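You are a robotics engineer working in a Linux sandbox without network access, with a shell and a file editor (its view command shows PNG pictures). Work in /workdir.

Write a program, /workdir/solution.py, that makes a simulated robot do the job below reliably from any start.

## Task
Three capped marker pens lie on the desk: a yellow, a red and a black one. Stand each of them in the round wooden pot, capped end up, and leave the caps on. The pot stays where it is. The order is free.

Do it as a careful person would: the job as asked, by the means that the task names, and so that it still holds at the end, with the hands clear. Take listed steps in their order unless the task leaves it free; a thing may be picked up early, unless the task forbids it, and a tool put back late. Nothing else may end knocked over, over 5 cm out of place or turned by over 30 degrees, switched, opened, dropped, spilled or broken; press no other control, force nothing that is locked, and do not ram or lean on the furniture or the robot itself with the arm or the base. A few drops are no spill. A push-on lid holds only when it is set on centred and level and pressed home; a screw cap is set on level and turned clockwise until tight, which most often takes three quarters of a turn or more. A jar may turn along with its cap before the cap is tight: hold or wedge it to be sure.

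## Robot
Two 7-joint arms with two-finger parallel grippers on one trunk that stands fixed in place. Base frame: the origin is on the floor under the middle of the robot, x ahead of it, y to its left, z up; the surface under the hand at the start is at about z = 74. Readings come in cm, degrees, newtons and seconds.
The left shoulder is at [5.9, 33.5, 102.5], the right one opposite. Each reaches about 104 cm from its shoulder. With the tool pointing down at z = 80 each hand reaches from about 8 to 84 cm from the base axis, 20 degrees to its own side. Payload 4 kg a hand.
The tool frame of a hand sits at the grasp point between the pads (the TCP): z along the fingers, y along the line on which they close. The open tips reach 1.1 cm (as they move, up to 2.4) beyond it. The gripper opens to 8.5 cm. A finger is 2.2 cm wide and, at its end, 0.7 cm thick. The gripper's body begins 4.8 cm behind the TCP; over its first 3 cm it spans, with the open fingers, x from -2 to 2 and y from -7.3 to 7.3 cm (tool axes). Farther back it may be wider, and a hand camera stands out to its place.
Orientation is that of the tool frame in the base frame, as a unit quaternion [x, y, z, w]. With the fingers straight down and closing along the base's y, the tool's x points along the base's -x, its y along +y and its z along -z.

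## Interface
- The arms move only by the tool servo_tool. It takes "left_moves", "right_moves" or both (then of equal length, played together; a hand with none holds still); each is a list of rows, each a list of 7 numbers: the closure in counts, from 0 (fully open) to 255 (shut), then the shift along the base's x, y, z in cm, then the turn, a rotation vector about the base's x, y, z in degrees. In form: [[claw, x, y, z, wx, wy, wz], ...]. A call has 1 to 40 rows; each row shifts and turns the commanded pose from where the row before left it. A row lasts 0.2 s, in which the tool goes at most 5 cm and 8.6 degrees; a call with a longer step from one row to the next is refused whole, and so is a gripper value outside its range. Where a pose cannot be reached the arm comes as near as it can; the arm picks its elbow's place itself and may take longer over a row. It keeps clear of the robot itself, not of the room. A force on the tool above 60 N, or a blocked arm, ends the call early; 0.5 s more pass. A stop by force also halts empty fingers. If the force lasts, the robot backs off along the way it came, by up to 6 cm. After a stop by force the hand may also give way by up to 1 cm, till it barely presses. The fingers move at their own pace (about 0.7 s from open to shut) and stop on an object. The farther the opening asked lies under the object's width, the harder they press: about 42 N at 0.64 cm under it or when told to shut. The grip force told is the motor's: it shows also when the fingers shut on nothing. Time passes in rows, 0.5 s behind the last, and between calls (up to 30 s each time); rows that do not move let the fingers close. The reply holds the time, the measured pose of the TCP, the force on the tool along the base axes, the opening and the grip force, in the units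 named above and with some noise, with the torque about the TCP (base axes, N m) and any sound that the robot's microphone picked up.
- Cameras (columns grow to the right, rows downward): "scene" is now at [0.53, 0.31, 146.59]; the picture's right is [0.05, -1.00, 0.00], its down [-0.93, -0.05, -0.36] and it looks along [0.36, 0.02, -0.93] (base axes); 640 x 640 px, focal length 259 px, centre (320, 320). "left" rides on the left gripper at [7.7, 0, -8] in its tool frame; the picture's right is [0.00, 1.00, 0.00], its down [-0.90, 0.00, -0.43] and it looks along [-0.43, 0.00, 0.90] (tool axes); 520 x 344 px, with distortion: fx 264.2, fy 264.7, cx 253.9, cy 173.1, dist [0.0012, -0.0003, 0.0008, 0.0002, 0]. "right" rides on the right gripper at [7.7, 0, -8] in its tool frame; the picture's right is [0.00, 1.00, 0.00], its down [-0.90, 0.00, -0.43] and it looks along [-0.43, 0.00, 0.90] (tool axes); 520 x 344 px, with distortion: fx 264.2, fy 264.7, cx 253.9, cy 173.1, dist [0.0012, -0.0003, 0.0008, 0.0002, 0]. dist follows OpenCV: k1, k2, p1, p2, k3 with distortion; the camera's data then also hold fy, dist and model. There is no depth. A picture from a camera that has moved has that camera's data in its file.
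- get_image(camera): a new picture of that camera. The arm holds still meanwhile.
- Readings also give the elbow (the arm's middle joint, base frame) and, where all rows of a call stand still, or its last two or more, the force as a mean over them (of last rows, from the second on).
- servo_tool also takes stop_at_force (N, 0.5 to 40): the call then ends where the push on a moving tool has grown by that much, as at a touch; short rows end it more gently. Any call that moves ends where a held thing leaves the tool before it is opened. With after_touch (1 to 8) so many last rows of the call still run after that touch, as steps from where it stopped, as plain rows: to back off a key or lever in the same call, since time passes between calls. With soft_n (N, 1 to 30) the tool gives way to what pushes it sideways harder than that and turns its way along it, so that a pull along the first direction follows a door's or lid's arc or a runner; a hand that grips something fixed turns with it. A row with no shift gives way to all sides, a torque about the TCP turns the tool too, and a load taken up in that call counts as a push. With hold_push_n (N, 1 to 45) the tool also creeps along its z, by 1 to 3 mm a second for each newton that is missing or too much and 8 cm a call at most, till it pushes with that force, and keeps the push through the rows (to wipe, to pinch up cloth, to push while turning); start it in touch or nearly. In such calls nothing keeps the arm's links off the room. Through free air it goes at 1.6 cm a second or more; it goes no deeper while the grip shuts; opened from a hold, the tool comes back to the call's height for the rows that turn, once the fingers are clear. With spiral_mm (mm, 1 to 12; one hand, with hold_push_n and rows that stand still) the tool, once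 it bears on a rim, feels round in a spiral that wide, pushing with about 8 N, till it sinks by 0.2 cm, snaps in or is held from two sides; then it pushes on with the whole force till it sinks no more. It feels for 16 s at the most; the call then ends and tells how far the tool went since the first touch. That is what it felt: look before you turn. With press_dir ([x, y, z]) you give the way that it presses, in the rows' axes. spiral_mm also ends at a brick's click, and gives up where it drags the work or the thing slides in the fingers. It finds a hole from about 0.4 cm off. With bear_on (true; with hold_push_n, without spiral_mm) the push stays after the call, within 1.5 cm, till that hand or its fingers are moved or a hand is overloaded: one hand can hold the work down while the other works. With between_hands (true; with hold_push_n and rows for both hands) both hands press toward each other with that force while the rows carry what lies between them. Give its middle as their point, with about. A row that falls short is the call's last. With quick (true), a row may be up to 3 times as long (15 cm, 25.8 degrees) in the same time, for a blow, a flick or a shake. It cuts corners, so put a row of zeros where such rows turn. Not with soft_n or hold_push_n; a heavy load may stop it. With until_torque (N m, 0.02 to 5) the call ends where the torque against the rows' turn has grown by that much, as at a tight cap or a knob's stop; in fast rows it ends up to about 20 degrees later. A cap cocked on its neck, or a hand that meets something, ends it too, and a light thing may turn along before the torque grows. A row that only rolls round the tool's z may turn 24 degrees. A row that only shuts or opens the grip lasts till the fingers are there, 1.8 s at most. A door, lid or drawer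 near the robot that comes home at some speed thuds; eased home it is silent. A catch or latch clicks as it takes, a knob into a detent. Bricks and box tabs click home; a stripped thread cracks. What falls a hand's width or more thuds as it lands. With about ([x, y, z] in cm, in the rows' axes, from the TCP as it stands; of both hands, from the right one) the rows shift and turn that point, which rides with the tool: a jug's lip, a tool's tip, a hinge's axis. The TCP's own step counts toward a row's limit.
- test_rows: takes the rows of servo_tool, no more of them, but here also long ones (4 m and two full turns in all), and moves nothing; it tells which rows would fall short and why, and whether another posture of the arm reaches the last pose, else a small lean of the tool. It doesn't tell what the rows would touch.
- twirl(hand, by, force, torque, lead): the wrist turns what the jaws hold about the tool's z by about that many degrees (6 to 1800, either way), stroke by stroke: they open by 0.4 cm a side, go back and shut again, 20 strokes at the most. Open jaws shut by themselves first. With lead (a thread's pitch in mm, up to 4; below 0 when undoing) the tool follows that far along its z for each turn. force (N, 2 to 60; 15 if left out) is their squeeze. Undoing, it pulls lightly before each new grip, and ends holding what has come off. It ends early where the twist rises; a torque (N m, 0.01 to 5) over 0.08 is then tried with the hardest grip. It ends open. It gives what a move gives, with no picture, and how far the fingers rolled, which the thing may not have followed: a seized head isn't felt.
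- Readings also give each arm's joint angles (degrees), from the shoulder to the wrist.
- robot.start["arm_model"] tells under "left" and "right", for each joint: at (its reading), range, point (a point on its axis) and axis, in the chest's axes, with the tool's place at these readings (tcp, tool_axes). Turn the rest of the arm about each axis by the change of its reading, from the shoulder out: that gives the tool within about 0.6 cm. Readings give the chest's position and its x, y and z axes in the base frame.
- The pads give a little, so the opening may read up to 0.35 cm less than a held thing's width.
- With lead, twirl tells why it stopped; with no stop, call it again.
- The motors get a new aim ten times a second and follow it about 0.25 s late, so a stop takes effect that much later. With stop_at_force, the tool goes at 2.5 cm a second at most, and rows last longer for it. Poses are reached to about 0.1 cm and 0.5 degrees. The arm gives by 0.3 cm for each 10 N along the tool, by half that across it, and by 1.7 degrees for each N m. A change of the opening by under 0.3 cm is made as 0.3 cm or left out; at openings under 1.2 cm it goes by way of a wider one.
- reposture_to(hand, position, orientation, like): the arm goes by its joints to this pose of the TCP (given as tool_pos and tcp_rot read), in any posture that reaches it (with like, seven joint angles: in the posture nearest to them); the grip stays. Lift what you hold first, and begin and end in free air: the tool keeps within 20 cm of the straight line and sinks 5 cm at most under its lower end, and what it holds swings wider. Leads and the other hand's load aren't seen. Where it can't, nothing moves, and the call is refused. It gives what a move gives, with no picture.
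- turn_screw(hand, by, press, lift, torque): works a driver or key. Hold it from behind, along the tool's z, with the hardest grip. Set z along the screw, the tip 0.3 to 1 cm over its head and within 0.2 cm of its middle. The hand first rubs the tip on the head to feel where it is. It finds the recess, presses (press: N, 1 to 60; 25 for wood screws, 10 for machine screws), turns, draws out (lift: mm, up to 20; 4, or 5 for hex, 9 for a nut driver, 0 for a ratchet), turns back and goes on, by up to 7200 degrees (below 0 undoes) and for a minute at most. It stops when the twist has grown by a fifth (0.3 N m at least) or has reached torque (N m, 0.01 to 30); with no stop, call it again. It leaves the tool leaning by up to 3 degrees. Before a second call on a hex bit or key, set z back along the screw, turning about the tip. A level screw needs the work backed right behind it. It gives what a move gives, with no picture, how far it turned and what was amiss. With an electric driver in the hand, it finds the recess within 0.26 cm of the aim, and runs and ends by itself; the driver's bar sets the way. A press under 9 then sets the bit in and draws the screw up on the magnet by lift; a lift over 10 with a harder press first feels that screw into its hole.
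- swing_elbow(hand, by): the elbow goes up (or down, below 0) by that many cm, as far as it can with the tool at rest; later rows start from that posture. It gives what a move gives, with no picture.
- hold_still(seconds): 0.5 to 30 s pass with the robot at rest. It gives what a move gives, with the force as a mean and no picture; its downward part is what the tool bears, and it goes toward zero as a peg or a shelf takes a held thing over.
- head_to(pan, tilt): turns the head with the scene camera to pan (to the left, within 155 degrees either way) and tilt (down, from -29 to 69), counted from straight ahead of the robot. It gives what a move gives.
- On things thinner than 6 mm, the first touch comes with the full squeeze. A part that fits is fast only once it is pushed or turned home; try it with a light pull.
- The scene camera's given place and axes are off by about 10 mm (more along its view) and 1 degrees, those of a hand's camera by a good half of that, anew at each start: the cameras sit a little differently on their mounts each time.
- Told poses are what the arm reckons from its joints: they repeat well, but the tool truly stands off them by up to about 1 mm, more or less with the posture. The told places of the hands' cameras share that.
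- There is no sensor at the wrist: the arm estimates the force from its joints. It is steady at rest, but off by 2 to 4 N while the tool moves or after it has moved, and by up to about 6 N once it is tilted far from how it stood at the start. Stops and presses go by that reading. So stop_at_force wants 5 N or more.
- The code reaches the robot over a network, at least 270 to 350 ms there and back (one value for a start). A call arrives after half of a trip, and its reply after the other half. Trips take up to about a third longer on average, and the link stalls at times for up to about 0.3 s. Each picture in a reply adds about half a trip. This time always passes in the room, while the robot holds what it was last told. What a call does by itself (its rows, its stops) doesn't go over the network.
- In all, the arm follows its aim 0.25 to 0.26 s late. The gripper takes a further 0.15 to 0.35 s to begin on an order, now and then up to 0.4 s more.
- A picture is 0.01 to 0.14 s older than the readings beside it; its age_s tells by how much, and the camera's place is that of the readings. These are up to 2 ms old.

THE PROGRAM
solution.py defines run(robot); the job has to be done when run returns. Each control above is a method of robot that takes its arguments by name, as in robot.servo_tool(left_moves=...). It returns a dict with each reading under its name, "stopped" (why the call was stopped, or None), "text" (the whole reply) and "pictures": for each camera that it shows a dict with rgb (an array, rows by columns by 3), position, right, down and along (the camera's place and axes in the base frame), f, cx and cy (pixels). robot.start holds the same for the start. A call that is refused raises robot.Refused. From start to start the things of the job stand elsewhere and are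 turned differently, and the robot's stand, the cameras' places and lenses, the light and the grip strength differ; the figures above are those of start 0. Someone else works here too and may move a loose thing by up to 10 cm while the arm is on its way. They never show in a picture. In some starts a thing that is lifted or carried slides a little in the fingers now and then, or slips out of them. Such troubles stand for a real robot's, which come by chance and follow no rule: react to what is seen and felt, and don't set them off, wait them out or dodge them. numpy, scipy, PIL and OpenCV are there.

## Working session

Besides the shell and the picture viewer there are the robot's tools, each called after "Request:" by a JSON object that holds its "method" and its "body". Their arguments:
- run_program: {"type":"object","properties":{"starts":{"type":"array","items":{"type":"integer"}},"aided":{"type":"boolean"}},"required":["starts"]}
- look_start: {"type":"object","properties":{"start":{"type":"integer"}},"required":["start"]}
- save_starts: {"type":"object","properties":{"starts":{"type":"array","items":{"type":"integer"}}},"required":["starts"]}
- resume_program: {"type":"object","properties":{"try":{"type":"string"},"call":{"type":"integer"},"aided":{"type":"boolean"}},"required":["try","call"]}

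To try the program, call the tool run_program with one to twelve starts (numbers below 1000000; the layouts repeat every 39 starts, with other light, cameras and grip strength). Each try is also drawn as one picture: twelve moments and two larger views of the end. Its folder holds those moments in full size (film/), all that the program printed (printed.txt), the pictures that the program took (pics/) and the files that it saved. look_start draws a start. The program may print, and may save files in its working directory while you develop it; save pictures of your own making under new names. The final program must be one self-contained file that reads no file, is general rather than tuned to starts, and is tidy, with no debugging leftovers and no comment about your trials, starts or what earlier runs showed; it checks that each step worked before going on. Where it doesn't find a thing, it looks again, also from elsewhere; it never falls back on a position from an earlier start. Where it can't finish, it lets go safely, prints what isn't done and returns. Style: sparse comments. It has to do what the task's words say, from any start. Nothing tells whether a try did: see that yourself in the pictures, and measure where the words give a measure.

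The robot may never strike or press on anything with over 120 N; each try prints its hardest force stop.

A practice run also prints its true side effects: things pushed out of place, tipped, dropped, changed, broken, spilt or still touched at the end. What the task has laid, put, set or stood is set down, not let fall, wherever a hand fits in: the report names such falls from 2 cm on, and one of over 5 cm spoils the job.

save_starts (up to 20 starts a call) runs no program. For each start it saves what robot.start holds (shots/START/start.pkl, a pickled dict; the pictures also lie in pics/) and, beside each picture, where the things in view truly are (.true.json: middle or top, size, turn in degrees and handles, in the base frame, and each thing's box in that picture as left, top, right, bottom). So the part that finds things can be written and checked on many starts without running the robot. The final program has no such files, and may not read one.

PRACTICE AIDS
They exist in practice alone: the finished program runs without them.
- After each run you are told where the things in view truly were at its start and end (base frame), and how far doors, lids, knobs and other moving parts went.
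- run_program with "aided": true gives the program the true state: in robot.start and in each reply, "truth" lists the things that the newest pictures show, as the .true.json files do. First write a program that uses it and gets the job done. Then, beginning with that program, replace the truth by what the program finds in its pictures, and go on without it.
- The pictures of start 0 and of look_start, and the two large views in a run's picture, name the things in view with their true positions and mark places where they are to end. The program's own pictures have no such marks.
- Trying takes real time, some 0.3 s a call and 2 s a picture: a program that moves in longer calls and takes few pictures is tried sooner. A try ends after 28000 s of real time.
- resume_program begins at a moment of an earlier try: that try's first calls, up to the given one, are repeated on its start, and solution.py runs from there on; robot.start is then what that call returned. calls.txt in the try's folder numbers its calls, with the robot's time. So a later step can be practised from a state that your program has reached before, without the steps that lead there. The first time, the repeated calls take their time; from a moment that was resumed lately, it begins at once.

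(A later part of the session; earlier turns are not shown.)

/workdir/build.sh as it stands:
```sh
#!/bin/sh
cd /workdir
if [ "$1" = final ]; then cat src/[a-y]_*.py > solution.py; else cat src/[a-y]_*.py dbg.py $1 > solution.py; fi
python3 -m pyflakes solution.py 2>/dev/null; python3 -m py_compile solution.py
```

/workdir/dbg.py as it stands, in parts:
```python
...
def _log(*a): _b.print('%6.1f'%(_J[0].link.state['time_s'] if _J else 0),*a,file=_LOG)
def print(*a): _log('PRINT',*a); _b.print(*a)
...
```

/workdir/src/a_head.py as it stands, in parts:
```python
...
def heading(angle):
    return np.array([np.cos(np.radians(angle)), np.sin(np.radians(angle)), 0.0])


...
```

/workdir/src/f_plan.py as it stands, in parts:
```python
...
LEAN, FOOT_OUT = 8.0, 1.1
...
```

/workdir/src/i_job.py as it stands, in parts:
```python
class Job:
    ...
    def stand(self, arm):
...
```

Request:
{"method": "run_program", "body": {"starts": [226,229,232,235,238], "aided": true}}

```text
start 226: the program ran to its end; ended at 438 s after 193 calls; force stops 0; side effects: pen pot was pushed out of place; picture: runs/017_start226/film.png
truly, at the start (base frame, cm): marker pen middle [35.0, 15.9, 74.7], turned 0.0 degrees; pen pot top [43.0, 5.0, 75.2], turned 0.0 degrees; marker pen middle [35.8, -15.5, 74.7], turned -1.0 degrees; marker pen middle [25.9, -20.6, 74.7], turned 0.0 degrees; tablet computer middle [55.7, 12.7, 84.1], turned -89.0 degrees; burl pen pot middle [43.0, 5.0, 79.1], turned 0.0 degrees; computer mouse middle [42.4, -34.1, 76.5], turned -150.0 degrees; far screen middle [71.2, 31.7, 113.6], turned -74.0 degrees; near screen middle [71.7, -23.5, 113.6], turned -103.0 degrees; mouse mat middle [38.4, -32.6, 74.1], turned -4.0 degrees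; marker cap middle [35.7, -21.4, 74.8], turned -1.0 degrees; marker cap middle [35.0, 10.0, 74.8], turned 0.0 degrees; toy elephant middle [70.4, -18.4, 84.7], turned -70.0 degrees; audio interface monitor knob middle [66.1, -21.0, 78.2], turned to 135.0 degrees (shut 0.0, open 270.0); marker cap middle [25.9, -26.5, 74.8], turned 0.0 degrees; audio interface gain knob middle [66.1, -9.0, 78.2], turned to 0.0 degrees (shut 0.0, open 270.0)
truly, at the end (base frame, cm): marker pen middle [41.2, -2.5, 81.3], turned 178.0 degrees; pen pot top [43.0, -0.3, 75.2], turned 0.0 degrees; marker pen middle [43.8, 2.3, 81.3], turned -151.0 degrees; headphones middle [39.1, 51.5, 78.6], turned -160.0 degrees; little desk lamp middle [59.8, 61.0, 101.7], turned 0.0 degrees; computer mouse middle [42.4, -34.1, 76.5], turned -150.0 degrees; mug middle [57.8, 43.2, 80.8], turned -55.0 degrees; far screen middle [71.2, 31.7, 113.6], turned -74.0 degrees; mouse mat middle [38.4, -32.6, 74.1], turned -4.0 degrees; near screen middle [71.7, -23.5, 113.6], turned -103.0 degrees; three-way outlet splitter middle [60.2, -51.9, 75.4], turned 8.0 degrees; tablet computer middle [55.7, 12.7, 84.1], turned -89.0 degrees; marker cap middle [40.7, -3.9, 87.0], turned 178.0 degrees; marker cap middle [44.7, 3.6, 87.0], turned -151.0 degrees
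truly, parts that move: audio interface monitor knob turns from 0 (shut) to 270 (open) degrees: 135 at the start, 135 to 135 on the way, 135 at the end; audio interface gain knob turns from 0 (shut) to 270 (open) degrees: 0 at the start, 0 to 0 on the way, 0 at the end; audio interface phantom switch turns from 0 (shut) to 50 (open) degrees: -0 at the start, -0 to -0 on the way, -0 at the end; far screen power button slides from 0 (shut) to 2 (open) mm: -0 at the start, -0 to -0 on the way, -0 at the end
PUSH 5 at pick 1
all three pens stand in the pot

start 229: the program ran to its end; ended at 416 s after 183 calls; force stops 0; side effects: none; picture: runs/017_start229/film.png
truly, at the start (base frame, cm): marker pen middle [40.0, 15.9, 74.7], turned 0.0 degrees; pen pot top [48.0, 5.0, 75.2], turned 0.0 degrees; marker pen middle [40.8, -15.5, 74.7], turned -1.0 degrees; marker pen middle [30.9, -20.6, 74.7], turned 0.0 degrees; tablet computer middle [60.7, 12.7, 84.1], turned -89.0 degrees; burl pen pot middle [48.0, 5.0, 79.1], turned 0.0 degrees; marker cap middle [40.0, 10.0, 74.8], turned 0.0 degrees; near screen middle [76.7, -23.5, 113.6], turned -103.0 degrees; computer mouse middle [47.4, -34.1, 76.5], turned -150.0 degrees; marker cap middle [40.7, -21.4, 74.8], turned -1.0 degrees; far screen middle [76.2, 31.7, 113.6], turned -74.0 degrees; mug middle [62.8, 43.2, 80.8], turned -55.0 degrees; mouse mat middle [43.4, -32.6, 74.1], turned -4.0 degrees; headphones middle [44.1, 51.5, 78.6], turned -160.0 degrees; toy elephant middle [75.4, -18.4, 84.7], turned -70.0 degrees; marker cap middle [30.9, -26.5, 74.8], turned 0.0 degrees
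truly, at the end (base frame, cm): marker pen middle [50.5, 3.8, 81.3], turned 149.0 degrees; pen pot top [48.0, 2.6, 75.2], turned 1.0 degrees; marker pen middle [47.3, 5.3, 81.3], turned -179.0 degrees; marker pen middle [46.1, 0.7, 81.2], turned 178.0 degrees; headphones middle [44.1, 51.5, 78.6], turned -160.0 degrees; computer mouse middle [47.4, -34.1, 76.5], turned -150.0 degrees; mouse mat middle [43.4, -32.6, 74.1], turned -4.0 degrees; little desk lamp middle [64.8, 61.0, 101.7], turned 0.0 degrees; mug middle [62.8, 43.2, 80.8], turned -55.0 degrees; far screen middle [76.2, 31.7, 113.6], turned -74.0 degrees; marker cap middle [47.1, 6.9, 87.0], turned -179.0 degrees; near screen middle [76.7, -23.5, 113.6], turned -103.0 degrees; three-way outlet splitter middle [65.2, -51.9, 75.4], turned 8.0 degrees
truly, parts that move: audio interface monitor knob turns from 0 (shut) to 270 (open) degrees: 135 at the start, 135 to 135 on the way, 135 at the end; audio interface phantom switch turns from 0 (shut) to 50 (open) degrees: -0 at the start, -0 to -0 on the way, -0 at the end; audio interface gain knob turns from 0 (shut) to 270 (open) degrees: 0 at the start, 0 to 0 on the way, 0 at the end
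PUSH 2 at pick 2
all three pens stand in the pot

start 232: the program ran to its end; ended at 357 s after 144 calls; force stops 0; side effects: pen pot was pushed out of place; picture: runs/017_start232/film.png
truly, at the start (base frame, cm): marker pen middle [40.0, 15.9, 74.7], turned 0.0 degrees; marker pen middle [40.8, -15.5, 74.7], turned -1.0 degrees; marker pen middle [30.9, -20.6, 74.7], turned 0.0 degrees; tablet computer middle [60.7, 12.7, 84.1], turned -89.0 degrees; burl pen pot middle [48.0, 5.0, 79.1], turned 0.0 degrees; marker cap middle [40.0, 10.0, 74.8], turned 0.0 degrees; near screen middle [76.7, -23.5, 113.6], turned -103.0 degrees; mug middle [62.8, 43.2, 80.8], turned -55.0 degrees; far screen middle [76.2, 31.7, 113.6], turned -74.0 degrees; computer mouse middle [47.4, -34.1, 76.5], turned -150.0 degrees; headphones middle [44.1, 51.5, 78.6], turned -160.0 degrees; marker cap middle [40.7, -21.4, 74.8], turned -1.0 degrees; mouse mat middle [43.4, -32.6, 74.1], turned -4.0 degrees; toy elephant middle [75.4, -18.4, 84.7], turned -70.0 degrees; audio interface monitor knob middle [71.1, -21.0, 78.2], turned to 135.0 degrees (shut 0.0, open 270.0); marker cap middle [30.9, -26.5, 74.8], turned 0.0 degrees
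truly, at the end (base frame, cm): marker pen middle [49.7, -4.3, 81.2], turned -178.0 degrees; pen pot top [47.9, -2.3, 75.2], turned 0.0 degrees; marker pen middle [49.0, 0.2, 81.3], turned -171.0 degrees; marker pen middle [45.9, -4.2, 81.3], turned 173.0 degrees; headphones middle [44.1, 51.5, 78.6], turned -160.0 degrees; computer mouse middle [47.4, -34.1, 76.5], turned -150.0 degrees; mouse mat middle [43.4, -32.6, 74.1], turned -4.0 degrees; little desk lamp middle [64.8, 61.0, 101.7], turned 0.0 degrees; mug middle [62.8, 43.2, 80.8], turned -55.0 degrees; far screen middle [76.2, 31.7, 113.6], turned -74.0 degrees; marker cap middle [45.0, -5.4, 87.0], turned 173.0 degrees; near screen middle [76.7, -23.5, 113.6], turned -103.0 degrees; marker cap middle [50.5, -5.8, 86.9], turned -178.0 degrees; three-way outlet splitter middle [65.2, -51.9, 75.4], turned 8.0 degrees
truly, parts that move: audio interface monitor knob turns from 0 (shut) to 270 (open) degrees: 135 at the start, 135 to 135 on the way, 135 at the end; audio interface phantom switch turns from 0 (shut) to 50 (open) degrees: -0 at the start, -0 to -0 on the way, -0 at the end; audio interface gain knob turns from 0 (shut) to 270 (open) degrees: 0 at the start, 0 to 0 on the way, 0 at the end
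PUSH 7 at pick 1
the pot has been moved; looking again
all three pens stand in the pot

start 235: the program ran to its end; ended at 405 s after 165 calls; force stops 0; side effects: none; picture: runs/017_start235/film.png
truly, at the start (base frame, cm): marker pen middle [40.0, 15.9, 74.7], turned 0.0 degrees; pen pot top [39.4, -1.5, 75.2], turned -179.0 degrees; marker pen middle [40.8, -15.5, 74.7], turned -1.0 degrees; marker pen middle [30.9, -20.6, 74.7], turned 0.0 degrees; tablet power button middle [64.2, 23.7, 94.1], slid to -0.0 (shut 0.0, open 0.1); tablet computer middle [60.7, 12.7, 84.1], turned -89.0 degrees; marker cap middle [40.0, 10.0, 74.8], turned 0.0 degrees; burl pen pot middle [39.4, -1.5, 79.1], turned -179.0 degrees; near screen middle [76.7, -23.5, 113.6], turned -103.0 degrees; computer mouse middle [47.4, -34.1, 76.5], turned -150.0 degrees; mouse mat middle [43.4, -32.6, 74.1], turned -4.0 degrees; marker cap middle [40.7, -21.4, 74.8], turned -1.0 degrees; marker cap middle [30.9, -26.5, 74.8], turned 0.0 degrees; toy elephant middle [75.4, -18.4, 84.7], turned -70.0 degrees; audio interface monitor knob middle [71.1, -21.0, 78.2], turned to 135.0 degrees (shut 0.0, open 270.0); far screen middle [76.2, 31.7, 113.6], turned -74.0 degrees
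truly, at the end (base frame, cm): marker pen middle [37.7, -1.9, 81.2], turned 176.0 degrees; pen pot top [39.3, -3.9, 75.2], turned -179.0 degrees; marker pen middle [40.2, -1.2, 81.3], turned -164.0 degrees; marker pen middle [38.1, -6.4, 81.3], turned -167.0 degrees; headphones middle [44.1, 51.5, 78.6], turned -160.0 degrees; tablet power button middle [64.2, 23.7, 94.1], slid to -0.0 (shut 0.0, open 0.1); computer mouse middle [47.4, -34.1, 76.5], turned -150.0 degrees; mouse mat middle [43.4, -32.6, 74.1], turned -4.0 degrees; little desk lamp middle [64.8, 61.0, 101.7], turned 0.0 degrees; mug middle [62.8, 43.2, 80.8], turned -55.0 degrees; far screen middle [76.2, 31.7, 113.6], turned -74.0 degrees; marker cap middle [37.6, -7.8, 87.0], turned -167.0 degrees; near screen middle [76.7, -23.5, 113.6], turned -103.0 degrees; three-way outlet splitter middle [65.2, -51.9, 75.4], turned 8.0 degrees
truly, parts that move: tablet power button slides from 0 (shut) to 1 (open) mm: -0 at the start, -0 to -0 on the way, -0 at the end; audio interface monitor knob turns from 0 (shut) to 270 (open) degrees: 135 at the start, 135 to 135 on the way, 135 at the end; audio interface gain knob turns from 0 (shut) to 270 (open) degrees: 0 at the start, 0 to 0 on the way, 0 at the end; audio interface phantom switch turns from 0 (shut) to 50 (open) degrees: -0 at the start, -0 to -0 on the way, -0 at the end
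PUSH 2 at pick 2
all three pens stand in the pot

start 238: the program ran to its end; ended at 391 s after 167 calls; force stops 0; side effects: none; picture: runs/017_start238/film.png
truly, at the start (base frame, cm): marker pen middle [40.0, 20.9, 74.7], turned 0.0 degrees; marker pen middle [40.8, -10.5, 74.7], turned -1.0 degrees; marker pen middle [30.9, -15.6, 74.7], turned 0.0 degrees; tablet power button middle [64.2, 28.7, 94.1], slid to -0.0 (shut 0.0, open 0.1); tablet computer middle [60.7, 17.7, 84.1], turned -89.0 degrees; computer mouse middle [47.4, -29.1, 76.5], turned -150.0 degrees; near screen middle [76.7, -18.5, 113.6], turned -103.0 degrees; far screen middle [76.2, 36.7, 113.6], turned -74.0 degrees; marker cap middle [40.0, 15.0, 74.8], turned 0.0 degrees; mouse mat middle [43.4, -27.6, 74.1], turned -4.0 degrees; marker cap middle [40.7, -16.4, 74.8], turned -1.0 degrees; burl pen pot middle [51.3, -7.7, 79.1], turned 90.0 degrees; marker cap middle [30.9, -21.5, 74.8], turned 0.0 degrees; toy elephant middle [75.4, -13.4, 84.7], turned -70.0 degrees; audio interface monitor knob middle [71.1, -16.0, 78.2], turned to 135.0 degrees (shut 0.0, open 270.0); audio interface phantom switch middle [70.6, -8.5, 78.0], turned to -0.0 degrees (shut 0.0, open 50.0)
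truly, at the end (base frame, cm): marker pen middle [52.0, -7.4, 81.3], turned 166.0 degrees; marker pen middle [49.3, -11.6, 81.2], turned -176.0 degrees; marker pen middle [53.3, -11.7, 81.2], turned -178.0 degrees; tablet power button middle [64.2, 28.7, 94.1], slid to -0.0 (shut 0.0, open 0.1); headphones middle [44.1, 56.5, 78.6], turned -160.0 degrees; computer mouse middle [47.4, -29.1, 76.5], turned -150.0 degrees; marker cap middle [48.1, -13.0, 86.8], turned -176.0 degrees; mouse mat middle [43.4, -27.6, 74.1], turned -4.0 degrees; mug middle [62.8, 48.2, 80.8], turned -55.0 degrees; far screen middle [76.2, 36.7, 113.6], turned -74.0 degrees; marker cap middle [54.2, -13.3, 86.9], turned -178.0 degrees; little desk lamp middle [64.8, 66.0, 101.7], turned 0.0 degrees; tablet computer middle [60.7, 17.7, 84.1], turned -89.0 degrees; three-way outlet splitter middle [65.2, -46.9, 75.4], turned 8.0 degrees; marker cap middle [52.4, -5.9, 87.0], turned 166.0 degrees
truly, parts that move: tablet power button slides from 0 (shut) to 1 (open) mm: -0 at the start, -0 to -0 on the way, -0 at the end; audio interface monitor knob turns from 0 (shut) to 270 (open) degrees: 135 at the start, 135 to 135 on the way, 135 at the end; audio interface phantom switch turns from 0 (shut) to 50 (open) degrees: -0 at the start, -0 to -0 on the way, -0 at the end; audio interface gain knob turns from 0 (shut) to 270 (open) degrees: 0 at the start, 0 to 0 on the way, 0 at the end
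PUSH 2 at pick 2
all three pens stand in the pot
```

```bash
cd /workdir && for s in 226 229 235 238; do echo == $s; grep -A14 PUSH runs/017_start$s/log.txt | grep -v 'carry gap' | grep -e PUSH -e pot -e put_in -e '!' | cut -c1-150 | head -9;  done; grep -h -e spot_pot\  -e PUSH runs/017*/log.txt | cut -c1-100
```

```text
== 226
 118.3 PUSH 5
 130.4    pot_unmoved -> False 
 141.9    pot_unmoved -> False 
 141.9    fit_pot [V16] [42.5 -0.5 79.5] -> [42.8 -0.4 74. ] 
 141.9    spot_pot [V16] -> [42.8 -0.4 74. ] 
 150.7    pot_unmoved -> True 
== 229
 199.7 PUSH 2
 211.9    pot_unmoved -> False 
 223.3    pot_unmoved -> False 
 223.3    fit_pot [V24] [45.   2.  79.5] -> [48.   2.6 74. ] 
 223.3    spot_pot [V24] -> [48.   2.6 74. ] 
== 235
 188.0 PUSH 2
 199.9    pot_unmoved -> False 
 212.0    pot_unmoved -> False 
 212.0    fit_pot [V24] [39.  -4.5 79.5] -> [39.4 -4.2 74. ] 
 212.0    spot_pot [V24] -> [39.4 -4.2 74. ] 
 222.2    pot_unmoved -> True 
== 238
 193.2 PUSH 2
 203.3    pot_unmoved -> True 
 209.8    pot_unmoved -> False 
 220.6    pot_unmoved -> False 
 220.6    fit_pot [V26] [49.75 -9.25 79.5 ] -> [51.85 -9.95 74.  ] 
 220.6    spot_pot [V26] -> [51.85 -9.95 74.  ] 
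  48.5    spot_pot [V8] -> [42.7   4.95 74.  ] 
 118.3 PUSH 5
 141.9    spot_pot [V16] -> [42.8 -0.4 74. ] 
  49.5    spot_pot [V8] -> [48.05  4.9  74.  ] 
 199.7 PUSH 2
 223.3    spot_pot [V24] -> [48.   2.6 74. ] 
  48.3    spot_pot [V8] -> [48.    4.95 74.  ] 
 101.9 PUSH 7
 114.4    spot_pot [V14] -> [47.95 -2.35 74.  ] 
  48.7    spot_pot [V8] -> [39.45 -1.85 74.  ] 
 188.0 PUSH 2
 212.0    spot_pot [V24] -> [39.4 -4.2 74. ] 
  48.4    spot_pot [V8] -> [51.7 -7.6 74. ] 
 193.2 PUSH 2
 220.6    spot_pot [V26] -> [51.85 -9.95 74.  ] 
```

```bash
cd /workdir && cat > x_rim.py <<'E'


# fault injection: the first put_in of each pen is aimed at the rim
_done=set(); _put=Job.put_in
def _pi(self,arm,stand):
    c=arm.held.colour
    if c in _done: return _put(self,arm,stand)
    _done.add(c); keep=self.world.pot; self.world.pot=keep+heading(stand.toward+180+[0,60,-60][len(_done)-1])*5.0-heading(stand.side)*FOOT_OUT
    try: r=_put(self,arm,stand)
    finally: self.world.pot=keep
    _log('RIM',r); _b.print('RIM',c,r); return r
Job.put_in=_pi
E
./build.sh x_rim.py
```

```text
(no output)
```

Request:
{"method": "run_program", "body": {"starts": [241,244], "aided": true}}

```text
start 241: the program ran to its end; ended at 413 s after 192 calls; force stops 0; side effects: none; picture: runs/018_start241/film.png
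truly, at the start (base frame, cm): marker pen middle [40.0, 15.9, 74.7], turned 0.0 degrees; pen pot top [45.1, -0.7, 75.2], turned 1.0 degrees; marker pen middle [40.8, -15.5, 74.7], turned -1.0 degrees; marker pen middle [30.9, -20.6, 74.7], turned 0.0 degrees; computer mouse middle [47.4, -34.1, 76.5], turned -150.0 degrees; mouse mat middle [43.4, -32.6, 74.1], turned -4.0 degrees; marker cap middle [40.7, -21.4, 74.8], turned -1.0 degrees; tablet computer middle [60.7, 12.7, 84.1], turned -89.0 degrees; burl pen pot middle [45.1, -0.7, 79.1], turned 1.0 degrees; marker cap middle [30.9, -26.5, 74.8], turned 0.0 degrees; marker cap middle [40.0, 10.0, 74.8], turned 0.0 degrees; near screen middle [76.7, -23.5, 113.6], turned -103.0 degrees; audio interface monitor knob middle [71.1, -21.0, 78.2], turned to 135.0 degrees (shut 0.0, open 270.0); toy elephant middle [75.4, -18.4, 84.7], turned -70.0 degrees; audio interface phantom switch middle [70.6, -13.5, 78.0], turned to -0.0 degrees (shut 0.0, open 50.0); interface lead middle [65.8, -10.3, 74.5]
truly, at the end (base frame, cm): marker pen middle [46.6, -2.7, 81.2], turned -169.0 degrees; pen pot top [45.1, -0.7, 75.2], turned 1.0 degrees; marker pen middle [45.9, 2.3, 81.3], turned -120.0 degrees; marker pen middle [43.9, -1.8, 80.9], turned 175.0 degrees; headphones middle [44.1, 51.5, 78.6], turned -160.0 degrees; computer mouse middle [47.4, -34.1, 76.5], turned -150.0 degrees; mouse mat middle [43.4, -32.6, 74.1], turned -4.0 degrees; little desk lamp middle [64.8, 61.0, 101.7], turned 0.0 degrees; mug middle [62.8, 43.2, 80.8], turned -55.0 degrees; far screen middle [76.2, 31.7, 113.6], turned -74.0 degrees; near screen middle [76.7, -23.5, 113.6], turned -103.0 degrees; marker cap middle [46.9, -4.6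, 86.7], turned -169.0 degrees; marker cap middle [42.3, -4.1, 86.2], turned 175.0 degrees; three-way outlet splitter middle [65.2, -51.9, 75.4], turned 8.0 degrees
truly, parts that move: audio interface monitor knob turns from 0 (shut) to 270 (open) degrees: 135 at the start, 135 to 135 on the way, 135 at the end; audio interface phantom switch turns from 0 (shut) to 50 (open) degrees: -0 at the start, -0 to -0 on the way, -0 at the end; audio interface gain knob turns from 0 (shut) to 270 (open) degrees: 0 at the start, 0 to 0 on the way, 0 at the end
RIM red False
RIM black False
RIM yellow False
all three pens stand in the pot

start 244: the program ran to its end; ended at 418 s after 192 calls; force stops 0; side effects: none; picture: runs/018_start244/film.png
truly, at the start (base frame, cm): marker pen middle [40.0, 10.9, 74.7], turned 0.0 degrees; pen pot top [45.1, -6.6, 75.2], turned 179.0 degrees; marker pen middle [40.8, -20.5, 74.7], turned -1.0 degrees; marker pen middle [30.9, -25.6, 74.7], turned 0.0 degrees; burl pen pot middle [45.1, -6.6, 79.1], turned 179.0 degrees; marker cap middle [40.0, 5.0, 74.8], turned 0.0 degrees; computer mouse middle [47.4, -39.1, 76.5], turned -150.0 degrees; tablet computer middle [60.7, 7.7, 84.1], turned -89.0 degrees; marker cap middle [40.7, -26.4, 74.8], turned -1.0 degrees; mouse mat middle [43.4, -37.6, 74.1], turned -4.0 degrees; marker cap middle [30.9, -31.5, 74.8], turned 0.0 degrees; near screen middle [76.7, -28.5, 113.6], turned -103.0 degrees; toy elephant middle [75.4, -23.4, 84.7], turned -70.0 degrees; audio interface monitor knob middle [71.1, -26.0, 78.2], turned to 135.0 degrees (shut 0.0, open 270.0); audio interface phantom switch middle [70.6, -18.5, 78.0], turned to -0.0 degrees (shut 0.0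, open 50.0); interface lead middle [65.8, -15.3, 74.5]
truly, at the end (base frame, cm): marker pen middle [47.6, -7.7, 81.2], turned -140.0 degrees; pen pot top [45.1, -6.6, 75.2], turned 179.0 degrees; marker pen middle [45.7, -3.9, 81.2], turned -171.0 degrees; marker pen middle [46.0, -8.5, 81.0], turned 171.0 degrees; headphones middle [44.1, 46.5, 78.6], turned -160.0 degrees; little desk lamp middle [64.8, 56.0, 101.7], turned 0.0 degrees; computer mouse middle [47.4, -39.1, 76.5], turned -150.0 degrees; mouse mat middle [43.4, -37.6, 74.1], turned -4.0 degrees; mug middle [62.8, 38.2, 80.8], turned -55.0 degrees; marker cap middle [47.8, -10.2, 86.4], turned 171.0 degrees; marker cap middle [48.7, -8.9, 86.9], turned -140.0 degrees; near screen middle [76.7, -28.5, 113.6], turned -103.0 degrees; far screen middle [76.2, 26.7, 113.6], turned -74.0 degrees
truly, parts that move: audio interface monitor knob turns from 0 (shut) to 270 (open) degrees: 135 at the start, 135 to 135 on the way, 135 at the end; audio interface phantom switch turns from 0 (shut) to 50 (open) degrees: -0 at the start, -0 to -0 on the way, -0 at the end; audio interface gain knob turns from 0 (shut) to 270 (open) degrees: 0 at the start, 0 to 0 on the way, 0 at the end
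RIM red False
RIM black False
RIM yellow False
all three pens stand in the pot
```

```bash
cd /workdir && grep -e '   held' -e '   !' runs/018_start241/log.txt | cut -c1-200 | head -24; cat src/i_job.py; awk 'length>120 {print FILENAME":"FNR": "length}' src/*.py
```

```text
 104.9    held 16 15 like 0.79 0.72 same
 116.5    ! servo_tool stopped in row 8 (right hand): the force on the tool changed by as much as  [] [array([43.63, -5.76, 96.74])] [array([0.7, 0.6, 3.6])]
 117.7    ! servo_tool stopped in row 2 (right hand): the force on the tool changed by as much as  [] [array([43.65, -5.73, 96.74])] [array([1.3, 0.5, 2.1])]
 123.9    held 19 18 like 0.81 0.70 same
 140.6    ! servo_tool stopped in row 19 (right hand): the force on the tool changed by as much as [] [array([45.04,  0.14, 87.67])] [array([0.7, 0.7, 3.7])]
 201.2    held 27 26 like 0.64 0.40 same
 212.2    ! servo_tool stopped in row 17 (right hand): the force on the tool changed by as much as [] [array([47.86, -6.17, 96.47])] [array([ 0.3, -0.2,  3.7])]
 213.5    ! servo_tool stopped in row 3 (right hand): the force on the tool changed by as much as  [] [array([47.86, -6.2 , 96.47])] [array([ 1.5, -0.5,  3.2])]
 219.9    held 30 29 like 0.72 0.22 same
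 238.4    ! servo_tool stopped in row 19 (right hand): the force on the tool changed by as much as [] [array([42.13, -3.24, 87.62])] [array([0.1, 2. , 3.5])]
 335.6    held 42 41 like 0.28 0.81 same
 345.8    ! servo_tool stopped in row 8 (right hand): the force on the tool changed by as much as  [] [array([ 42.41,  -5.78, 101.09])] [array([0.9, 1.9, 3.1])]
 349.0    ! servo_tool stopped in row 12 (right hand): the force on the tool changed by as much as [] [array([42.45, -5.85, 96.4 ])] [array([-0.1,  1.3,  4.8])]
 350.3    ! servo_tool stopped in row 3 (right hand): the force on the tool changed by as much as  [] [array([42.45, -5.87, 96.38])] [array([0.3, 1. , 4.4])]
 356.9    held 45 44 like 0.74 0.71 same
 376.1    ! servo_tool stopped in row 21 (right hand): the force on the tool changed by as much as [] [array([47.93, -3.02, 87.41])] [array([ 0.6, -0.2,  5.5])]


class Job:
    def __init__(self, robot):
        self.link, self.world = Link(robot), World()
        self.arms = [Arm(self.link, self.world, "right", 0.0), Arm(self.link, self.world, "left", 8.0)]
        self.arms[0].other, self.arms[1].other = self.arms[::-1]
        self.eyes = Eyes(self.link, self.world, self.arms)
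        self.scene = None
        self.survey = []
        self.surveys = 0
        self.pot_looked_into = False
        self.taken = None

    def map_desk(self):
        self.surveys += 1
        views = self.eyes.survey(self.arms[1 if self.surveys == 2 else 0])
        pot = spot_pot(views[-1:])
        self.world.pot = spot_pot(views) if pot is None else pot
        if self.world.pot is None:
            raise Lost("the pot is not in sight")
        self.world.add_map(*map_clutter(views, self.world.pot))
        self.survey, self.scene, self.pot_looked_into = views, views[-1], False

    def follow_pot(self):
        """Take a new overview; if the pot is no longer where it was, find it again."""
        world, before, self.scene = self.world, self.scene, self.eyes.overview()
        if not pot_unmoved(before, self.scene, world.pot):
            pot = spot_pot([self.scene])
            if pot is None:
                raise Lost("the pot is not in sight")
            if np.linalg.norm(pot - world.pot) > 0.7:
                world.potted = {pen.colour: pen.from_frame(pot - world.pot, np.eye(3)) for pen in world.potted.values()}
                world.pot, self.pot_looked_into = pot, False

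    def look_into_pot(self):
        """See where exactly the pot is and which pens stand in it; if one is missing, look from more sides."""
        world = self.world
        views = [self.eyes.look_at(world.pot, 34)]
        pot = fit_pot(views, world.pot)
        if pot is None:
            raise Lost("the pot is not where it was seen")
        world.pot = pot
        wanted, found = sorted(world.over_pot), {}
        for bearings in ((-30, 0, 30), (60, 90), (-60, -90)):
            if len(found) < len(wanted):
                with suppress(NoWay):
                    views.append(self.eyes.look_at(pot + UP * 12, 24, 55, bearings))
                    found = {colour: pen for colour in wanted if (pen := spot_potted(views, colour, pot))}
        world.potted, self.pot_looked_into = found, True

    def look_for(self, guess, reach=16):
        """The pen as a close view shows it near a guess, from straight above it; None if it is not there."""
        pen = measure_pen(self.eyes.compared(self.eyes.look_at(guess.middle, 24)), guess, self.world, reach)
        if pen and pen.away(guess) > 4:
            return self.look_for(pen, reach=4)
        return pen

    def find_lying(self, colour):
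        known, scene = self.world.lying.pop(colour, None), [self.eyes.compared(self.scene)]
        if known and known.cap_seen:
            pen, score = settle(scene, known, self.world.pot)
            if score > 0.35 and pen.apart(known) < 0.9:
                return known
        sources = [scene, [self.eyes.compared(view) for view in self.survey]] if self.survey else [scene]
        guesses = [pen for views in sources for score, pen in spot_pens(views, colour, self.world)[:2] if score > 0.2]
        if known:
            guesses = [guess.pointing_like(known) for guess in guesses[:1] + [known] + guesses[1:]]
        for i, guess in enumerate(guesses):
            if all(guess.away(earlier) > 4 for earlier in guesses[:i]):
                with suppress(NoWay):
                    if pen := self.look_for(guess):
                        return pen
        return None

    def search_desk(self):
        world = self.world
        for colour in COLOURS:
            if colour not in world.potted and (pen := self.find_lying(colour)):
                world.lying[colour] = pen
                world.over_pot.discard(colour)
        if self.survey and not self.eyes.backdrops and len(world.lying) == len(COLOURS):
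            self.eyes.learn_desk(self.survey)

    def take_stock(self):
        """Find out where the pot and each pen are now."""
        world = self.world
        if self.scene:
            self.follow_pot()
        else:
            self.map_desk()
        self.search_desk()
        if not self.pot_looked_into:
            expected = set(world.potted)
            self.look_into_pot()
            for colour in expected - set(world.potted):
                raise Trouble(f"the {colour} pen is not seen in the pot")
        if len(world.lying) + len(world.potted) < len(COLOURS) and not self.survey:
            raise Lost("a pen is not in sight")

    def advance(self):
        """Stand the pen that is easiest to take, or else shift one to where it can be taken."""
        world = self.world
        standing = {colour: stand_costs(world, self.arms, colour) for colour in world.lying}
        plans = [(grip.cost + (0 if pen.cap_seen else 2), grip, pen, None) for pen in world.lying.values()
                 for grip in plan_cap_grips(world, pen, standing[pen.colour])[:1]]
        if min((plan[0] for plan in plans), default=np.inf) > 8:
            for pen in world.lying.values():
                cost, grip, place = plan_shift(world, pen, self.arms, standing[pen.colour])
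                plans.append((cost + 3, grip, pen, place))
        cost, grip, pen, place = min(plans, key=lambda plan: plan[0], default=(np.inf, None, None, None))
        if not np.isfinite(cost):
            raise Lost("no pen is in sight and in reach")
        world.failures[grip.key(pen)] += 1
        self.survey, self.surveys = [], 0
        seen = self.pick(grip, pen, leeway=2.5 if place else 1.2)
        if place:
            self.lay(grip, place)
        elif self.misses_cap(grip.arm, pen.cap_seen or seen.cap_seen):
            self.lay(grip, seen)
            world.doubt(seen.reversed())
        else:
            self.stand(grip.arm)
        world.failures[grip.key(pen)] -= 1

    def check_pot(self):
        view = self.eyes.view("scene")
        return view if pot_unmoved(self.scene, view, self.world.pot) else None

    def pick(self, grip, pen, leeway):
        world, arm = self.world, grip.arm
        self.eyes.ready(arm)
        arm.fingers(grip.gap)
        pos, rot = grip.pose(pen, world)
        arm.travel(pos + UP * HIGH_HOVER, rot)
        if not self.check_pot():
            raise Trouble("the pot has been moved")
        arm.travel(pos + UP * HOVER, rot)
        seen = measure_pen(self.eyes.compared(self.eyes.view(arm.side)), pen, world, reach=12)
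        world.doubt(seen or pen)
        if seen is None or seen.apart(pen) > leeway:
            raise Trouble(f"the {pen.colour} pen is not where it was")
        pos, rot = grip.pose(seen, world)
        arm.glide(pos + UP * 3, rot)
        if arm.lower(pos + UP, rot, 0.5, 10) or arm.lower(pos, rot, 0.25, 8) and arm.pose[0][2] > pos[2] + 0.55:
            raise Trouble(f"the fingers met something at the {pen.colour} pen")
        arm.fingers(0.0)
        if not arm.holding:
            raise Trouble(f"the fingers missed the {pen.colour} pen")
        del world.lying[pen.colour]
        arm.held, self.taken = seen.in_frame(*arm.pose), (grip, seen)
        arm.glide(arm.pose[0] + UP * 1.5)
        return seen

    def misses_cap(self, arm, cap_seen):
        """Whether the fingers are too close together to be on the cap; the eyes are overruled only once."""
        colour = arm.held.colour
        if arm.reading("finger_gap") >= CAP_GAP or self.world.failures[colour] >= (1 if cap_seen else 4):
            return False
        print(f"the {colour} pen feels thinner than its cap; laying it down again")
        self.world.failures[colour] += 1
        return True

    def lay(self, grip, place):
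        arm = grip.arm
        pos, rot = grip.pose(place, self.world)
        if not arm.reaches(arm.line(pos + UP * 1.5, rot)):
            arm.glide(arm.pose[0] + UP * 2)
            arm.travel(pos + UP * 3, rot)
        arm.glide(pos + UP * 1.5, rot)
        arm.lower(pos, rot, 0.25, 6, expected=pos[2] + 0.4)
        arm.held = None
        arm.fingers(APPROACH_GAP)
        self.world.doubt(place)
        arm.glide(pos + UP * HOVER)

    def stand(self, arm):
        gripped = arm.held
        for _ in range(3):
            stand = self.bring_over_pot(arm, gripped)
            if stand is None:
                arm.rise(POT_TOP + 21)
                self.follow_pot()
            elif self.put_in(arm, stand):
                return
        raise Trouble(f"the {arm.held.colour} pen does not go into the pot")

    def bring_over_pot(self, arm, gripped):
        """Turn the pen upright and hold it over the pot; None if the pot turns out to have been moved."""
        world = self.world
        stand = self.turn_upright(arm)
        scene = self.check_pot()
        if not scene:
            return None
        held = spot_held(self.eyes.view(arm.side), scene, gripped, *arm.pose, world.pot)
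        if held is not arm.held:
            arm.held = held
            stand = min(plan_stands(world, arm, held), default=stand,
                        key=lambda other: other.cost + ((other.toward - stand.toward) / 40) ** 2)
        pos, rot = stand.pose(arm.held, world.pot)
        arm.travel(pos + UP * entry_height(world), rot)
        return stand if self.check_pot() else None

    def turn_upright(self, arm):
        for stand in plan_stands(self.world, arm, arm.held):
            if way := plan_turn(self.world, arm, stand):
                start, ends = way
                arm.glide(start)
                arm.travel_to_any(ends)
                return stand
        raise Trouble(f"the {arm.side} hand has no room to stand the pen")

    def put_in(self, arm, stand):
        """Lower the pen until it rests on the pot's floor and let go; if it meets anything else, draw it out."""
        pos, rot = stand.pose(arm.held, self.world.pot)
        above = pos + UP * entry_height(self.world)
        self.pot_looked_into = False
        arm.glide(above, rot)
        blocked = arm.lower(pos + UP * 2.2, rot, 0.5, 7)
        if blocked or not arm.lower(pos - UP * 0.7, rot, 0.15, 5, expected=pos[2] + 0.4):
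            self.world.failures[arm.held.colour, stand.toward, stand.side] += 1
            arm.glide(above, rot)
            return False
        pen, arm.held = arm.held.from_frame(*arm.pose), None
        arm.fingers(RELEASE_GAP)
        self.world.put(pen)
        arm.glide(arm.pose[0] - rot[:, 2] * 4 + UP * 2, step=1.0)
        arm.glide(arm.pose[0] + UP * 5)
        return True

    def put_back(self, arm):
        """Lay the held pen on a clear part of the desk."""
        grip, pen = self.taken
        places = [place for _, place in clear_places(self.world, pen, arm)[:200]
                  if np.isfinite(grip_cost(self.world, grip, place, 1.0))]
        for place in places[:3] + [pen]:
            pos, rot = grip.pose(place, self.world)
            try:
                arm.travel(pos + UP * 3, rot)
            except NoWay:
                continue
            return self.lay(grip, place)

    def recover(self):
        """Leave both hands empty and above the things on the desk."""
        self.pot_looked_into = False
        for arm in self.arms:
            if arm.held is not None:
                arm.glide(arm.pose[0] + UP * 2)
                self.put_back(arm)
            if arm.held is None:
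                arm.fingers(max(arm.gap_asked, NARROW_GAP))
                arm.rise(POT_TOP + 10)

    def finish(self):
        """Work until all pens are seen standing in the pot, or the tries are used up."""
        troubled = False
        for _ in range(40):
            try:
                if troubled:
                    self.recover()
                self.take_stock()
                if len(self.world.potted) == len(COLOURS):
                    break
                self.advance()
                troubled = False
            except Trouble as trouble:
                print(f"{trouble}; looking again")
                troubled = True
                if isinstance(trouble, Lost):
                    self.scene = None
                    if self.surveys > 2:
                        break


def run(robot):
    job = Job(robot)
    job.finish()
    try:
        job.recover()
        for arm in job.arms:
            arm.park()
    except Trouble as trouble:
        print(f"the hands could not be parked: {trouble}")
    missing = [colour for colour in COLOURS if colour not in job.world.potted]
    print(f"not done: not seen standing in the pot: {', '.join(missing)}" if missing else "all three pens stand in the pot")
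src/d_view.py:64: 122
src/e_find.py:75: 121
src/e_find.py:99: 123
src/f_plan.py:137: 122
src/i_job.py:286: 124
```

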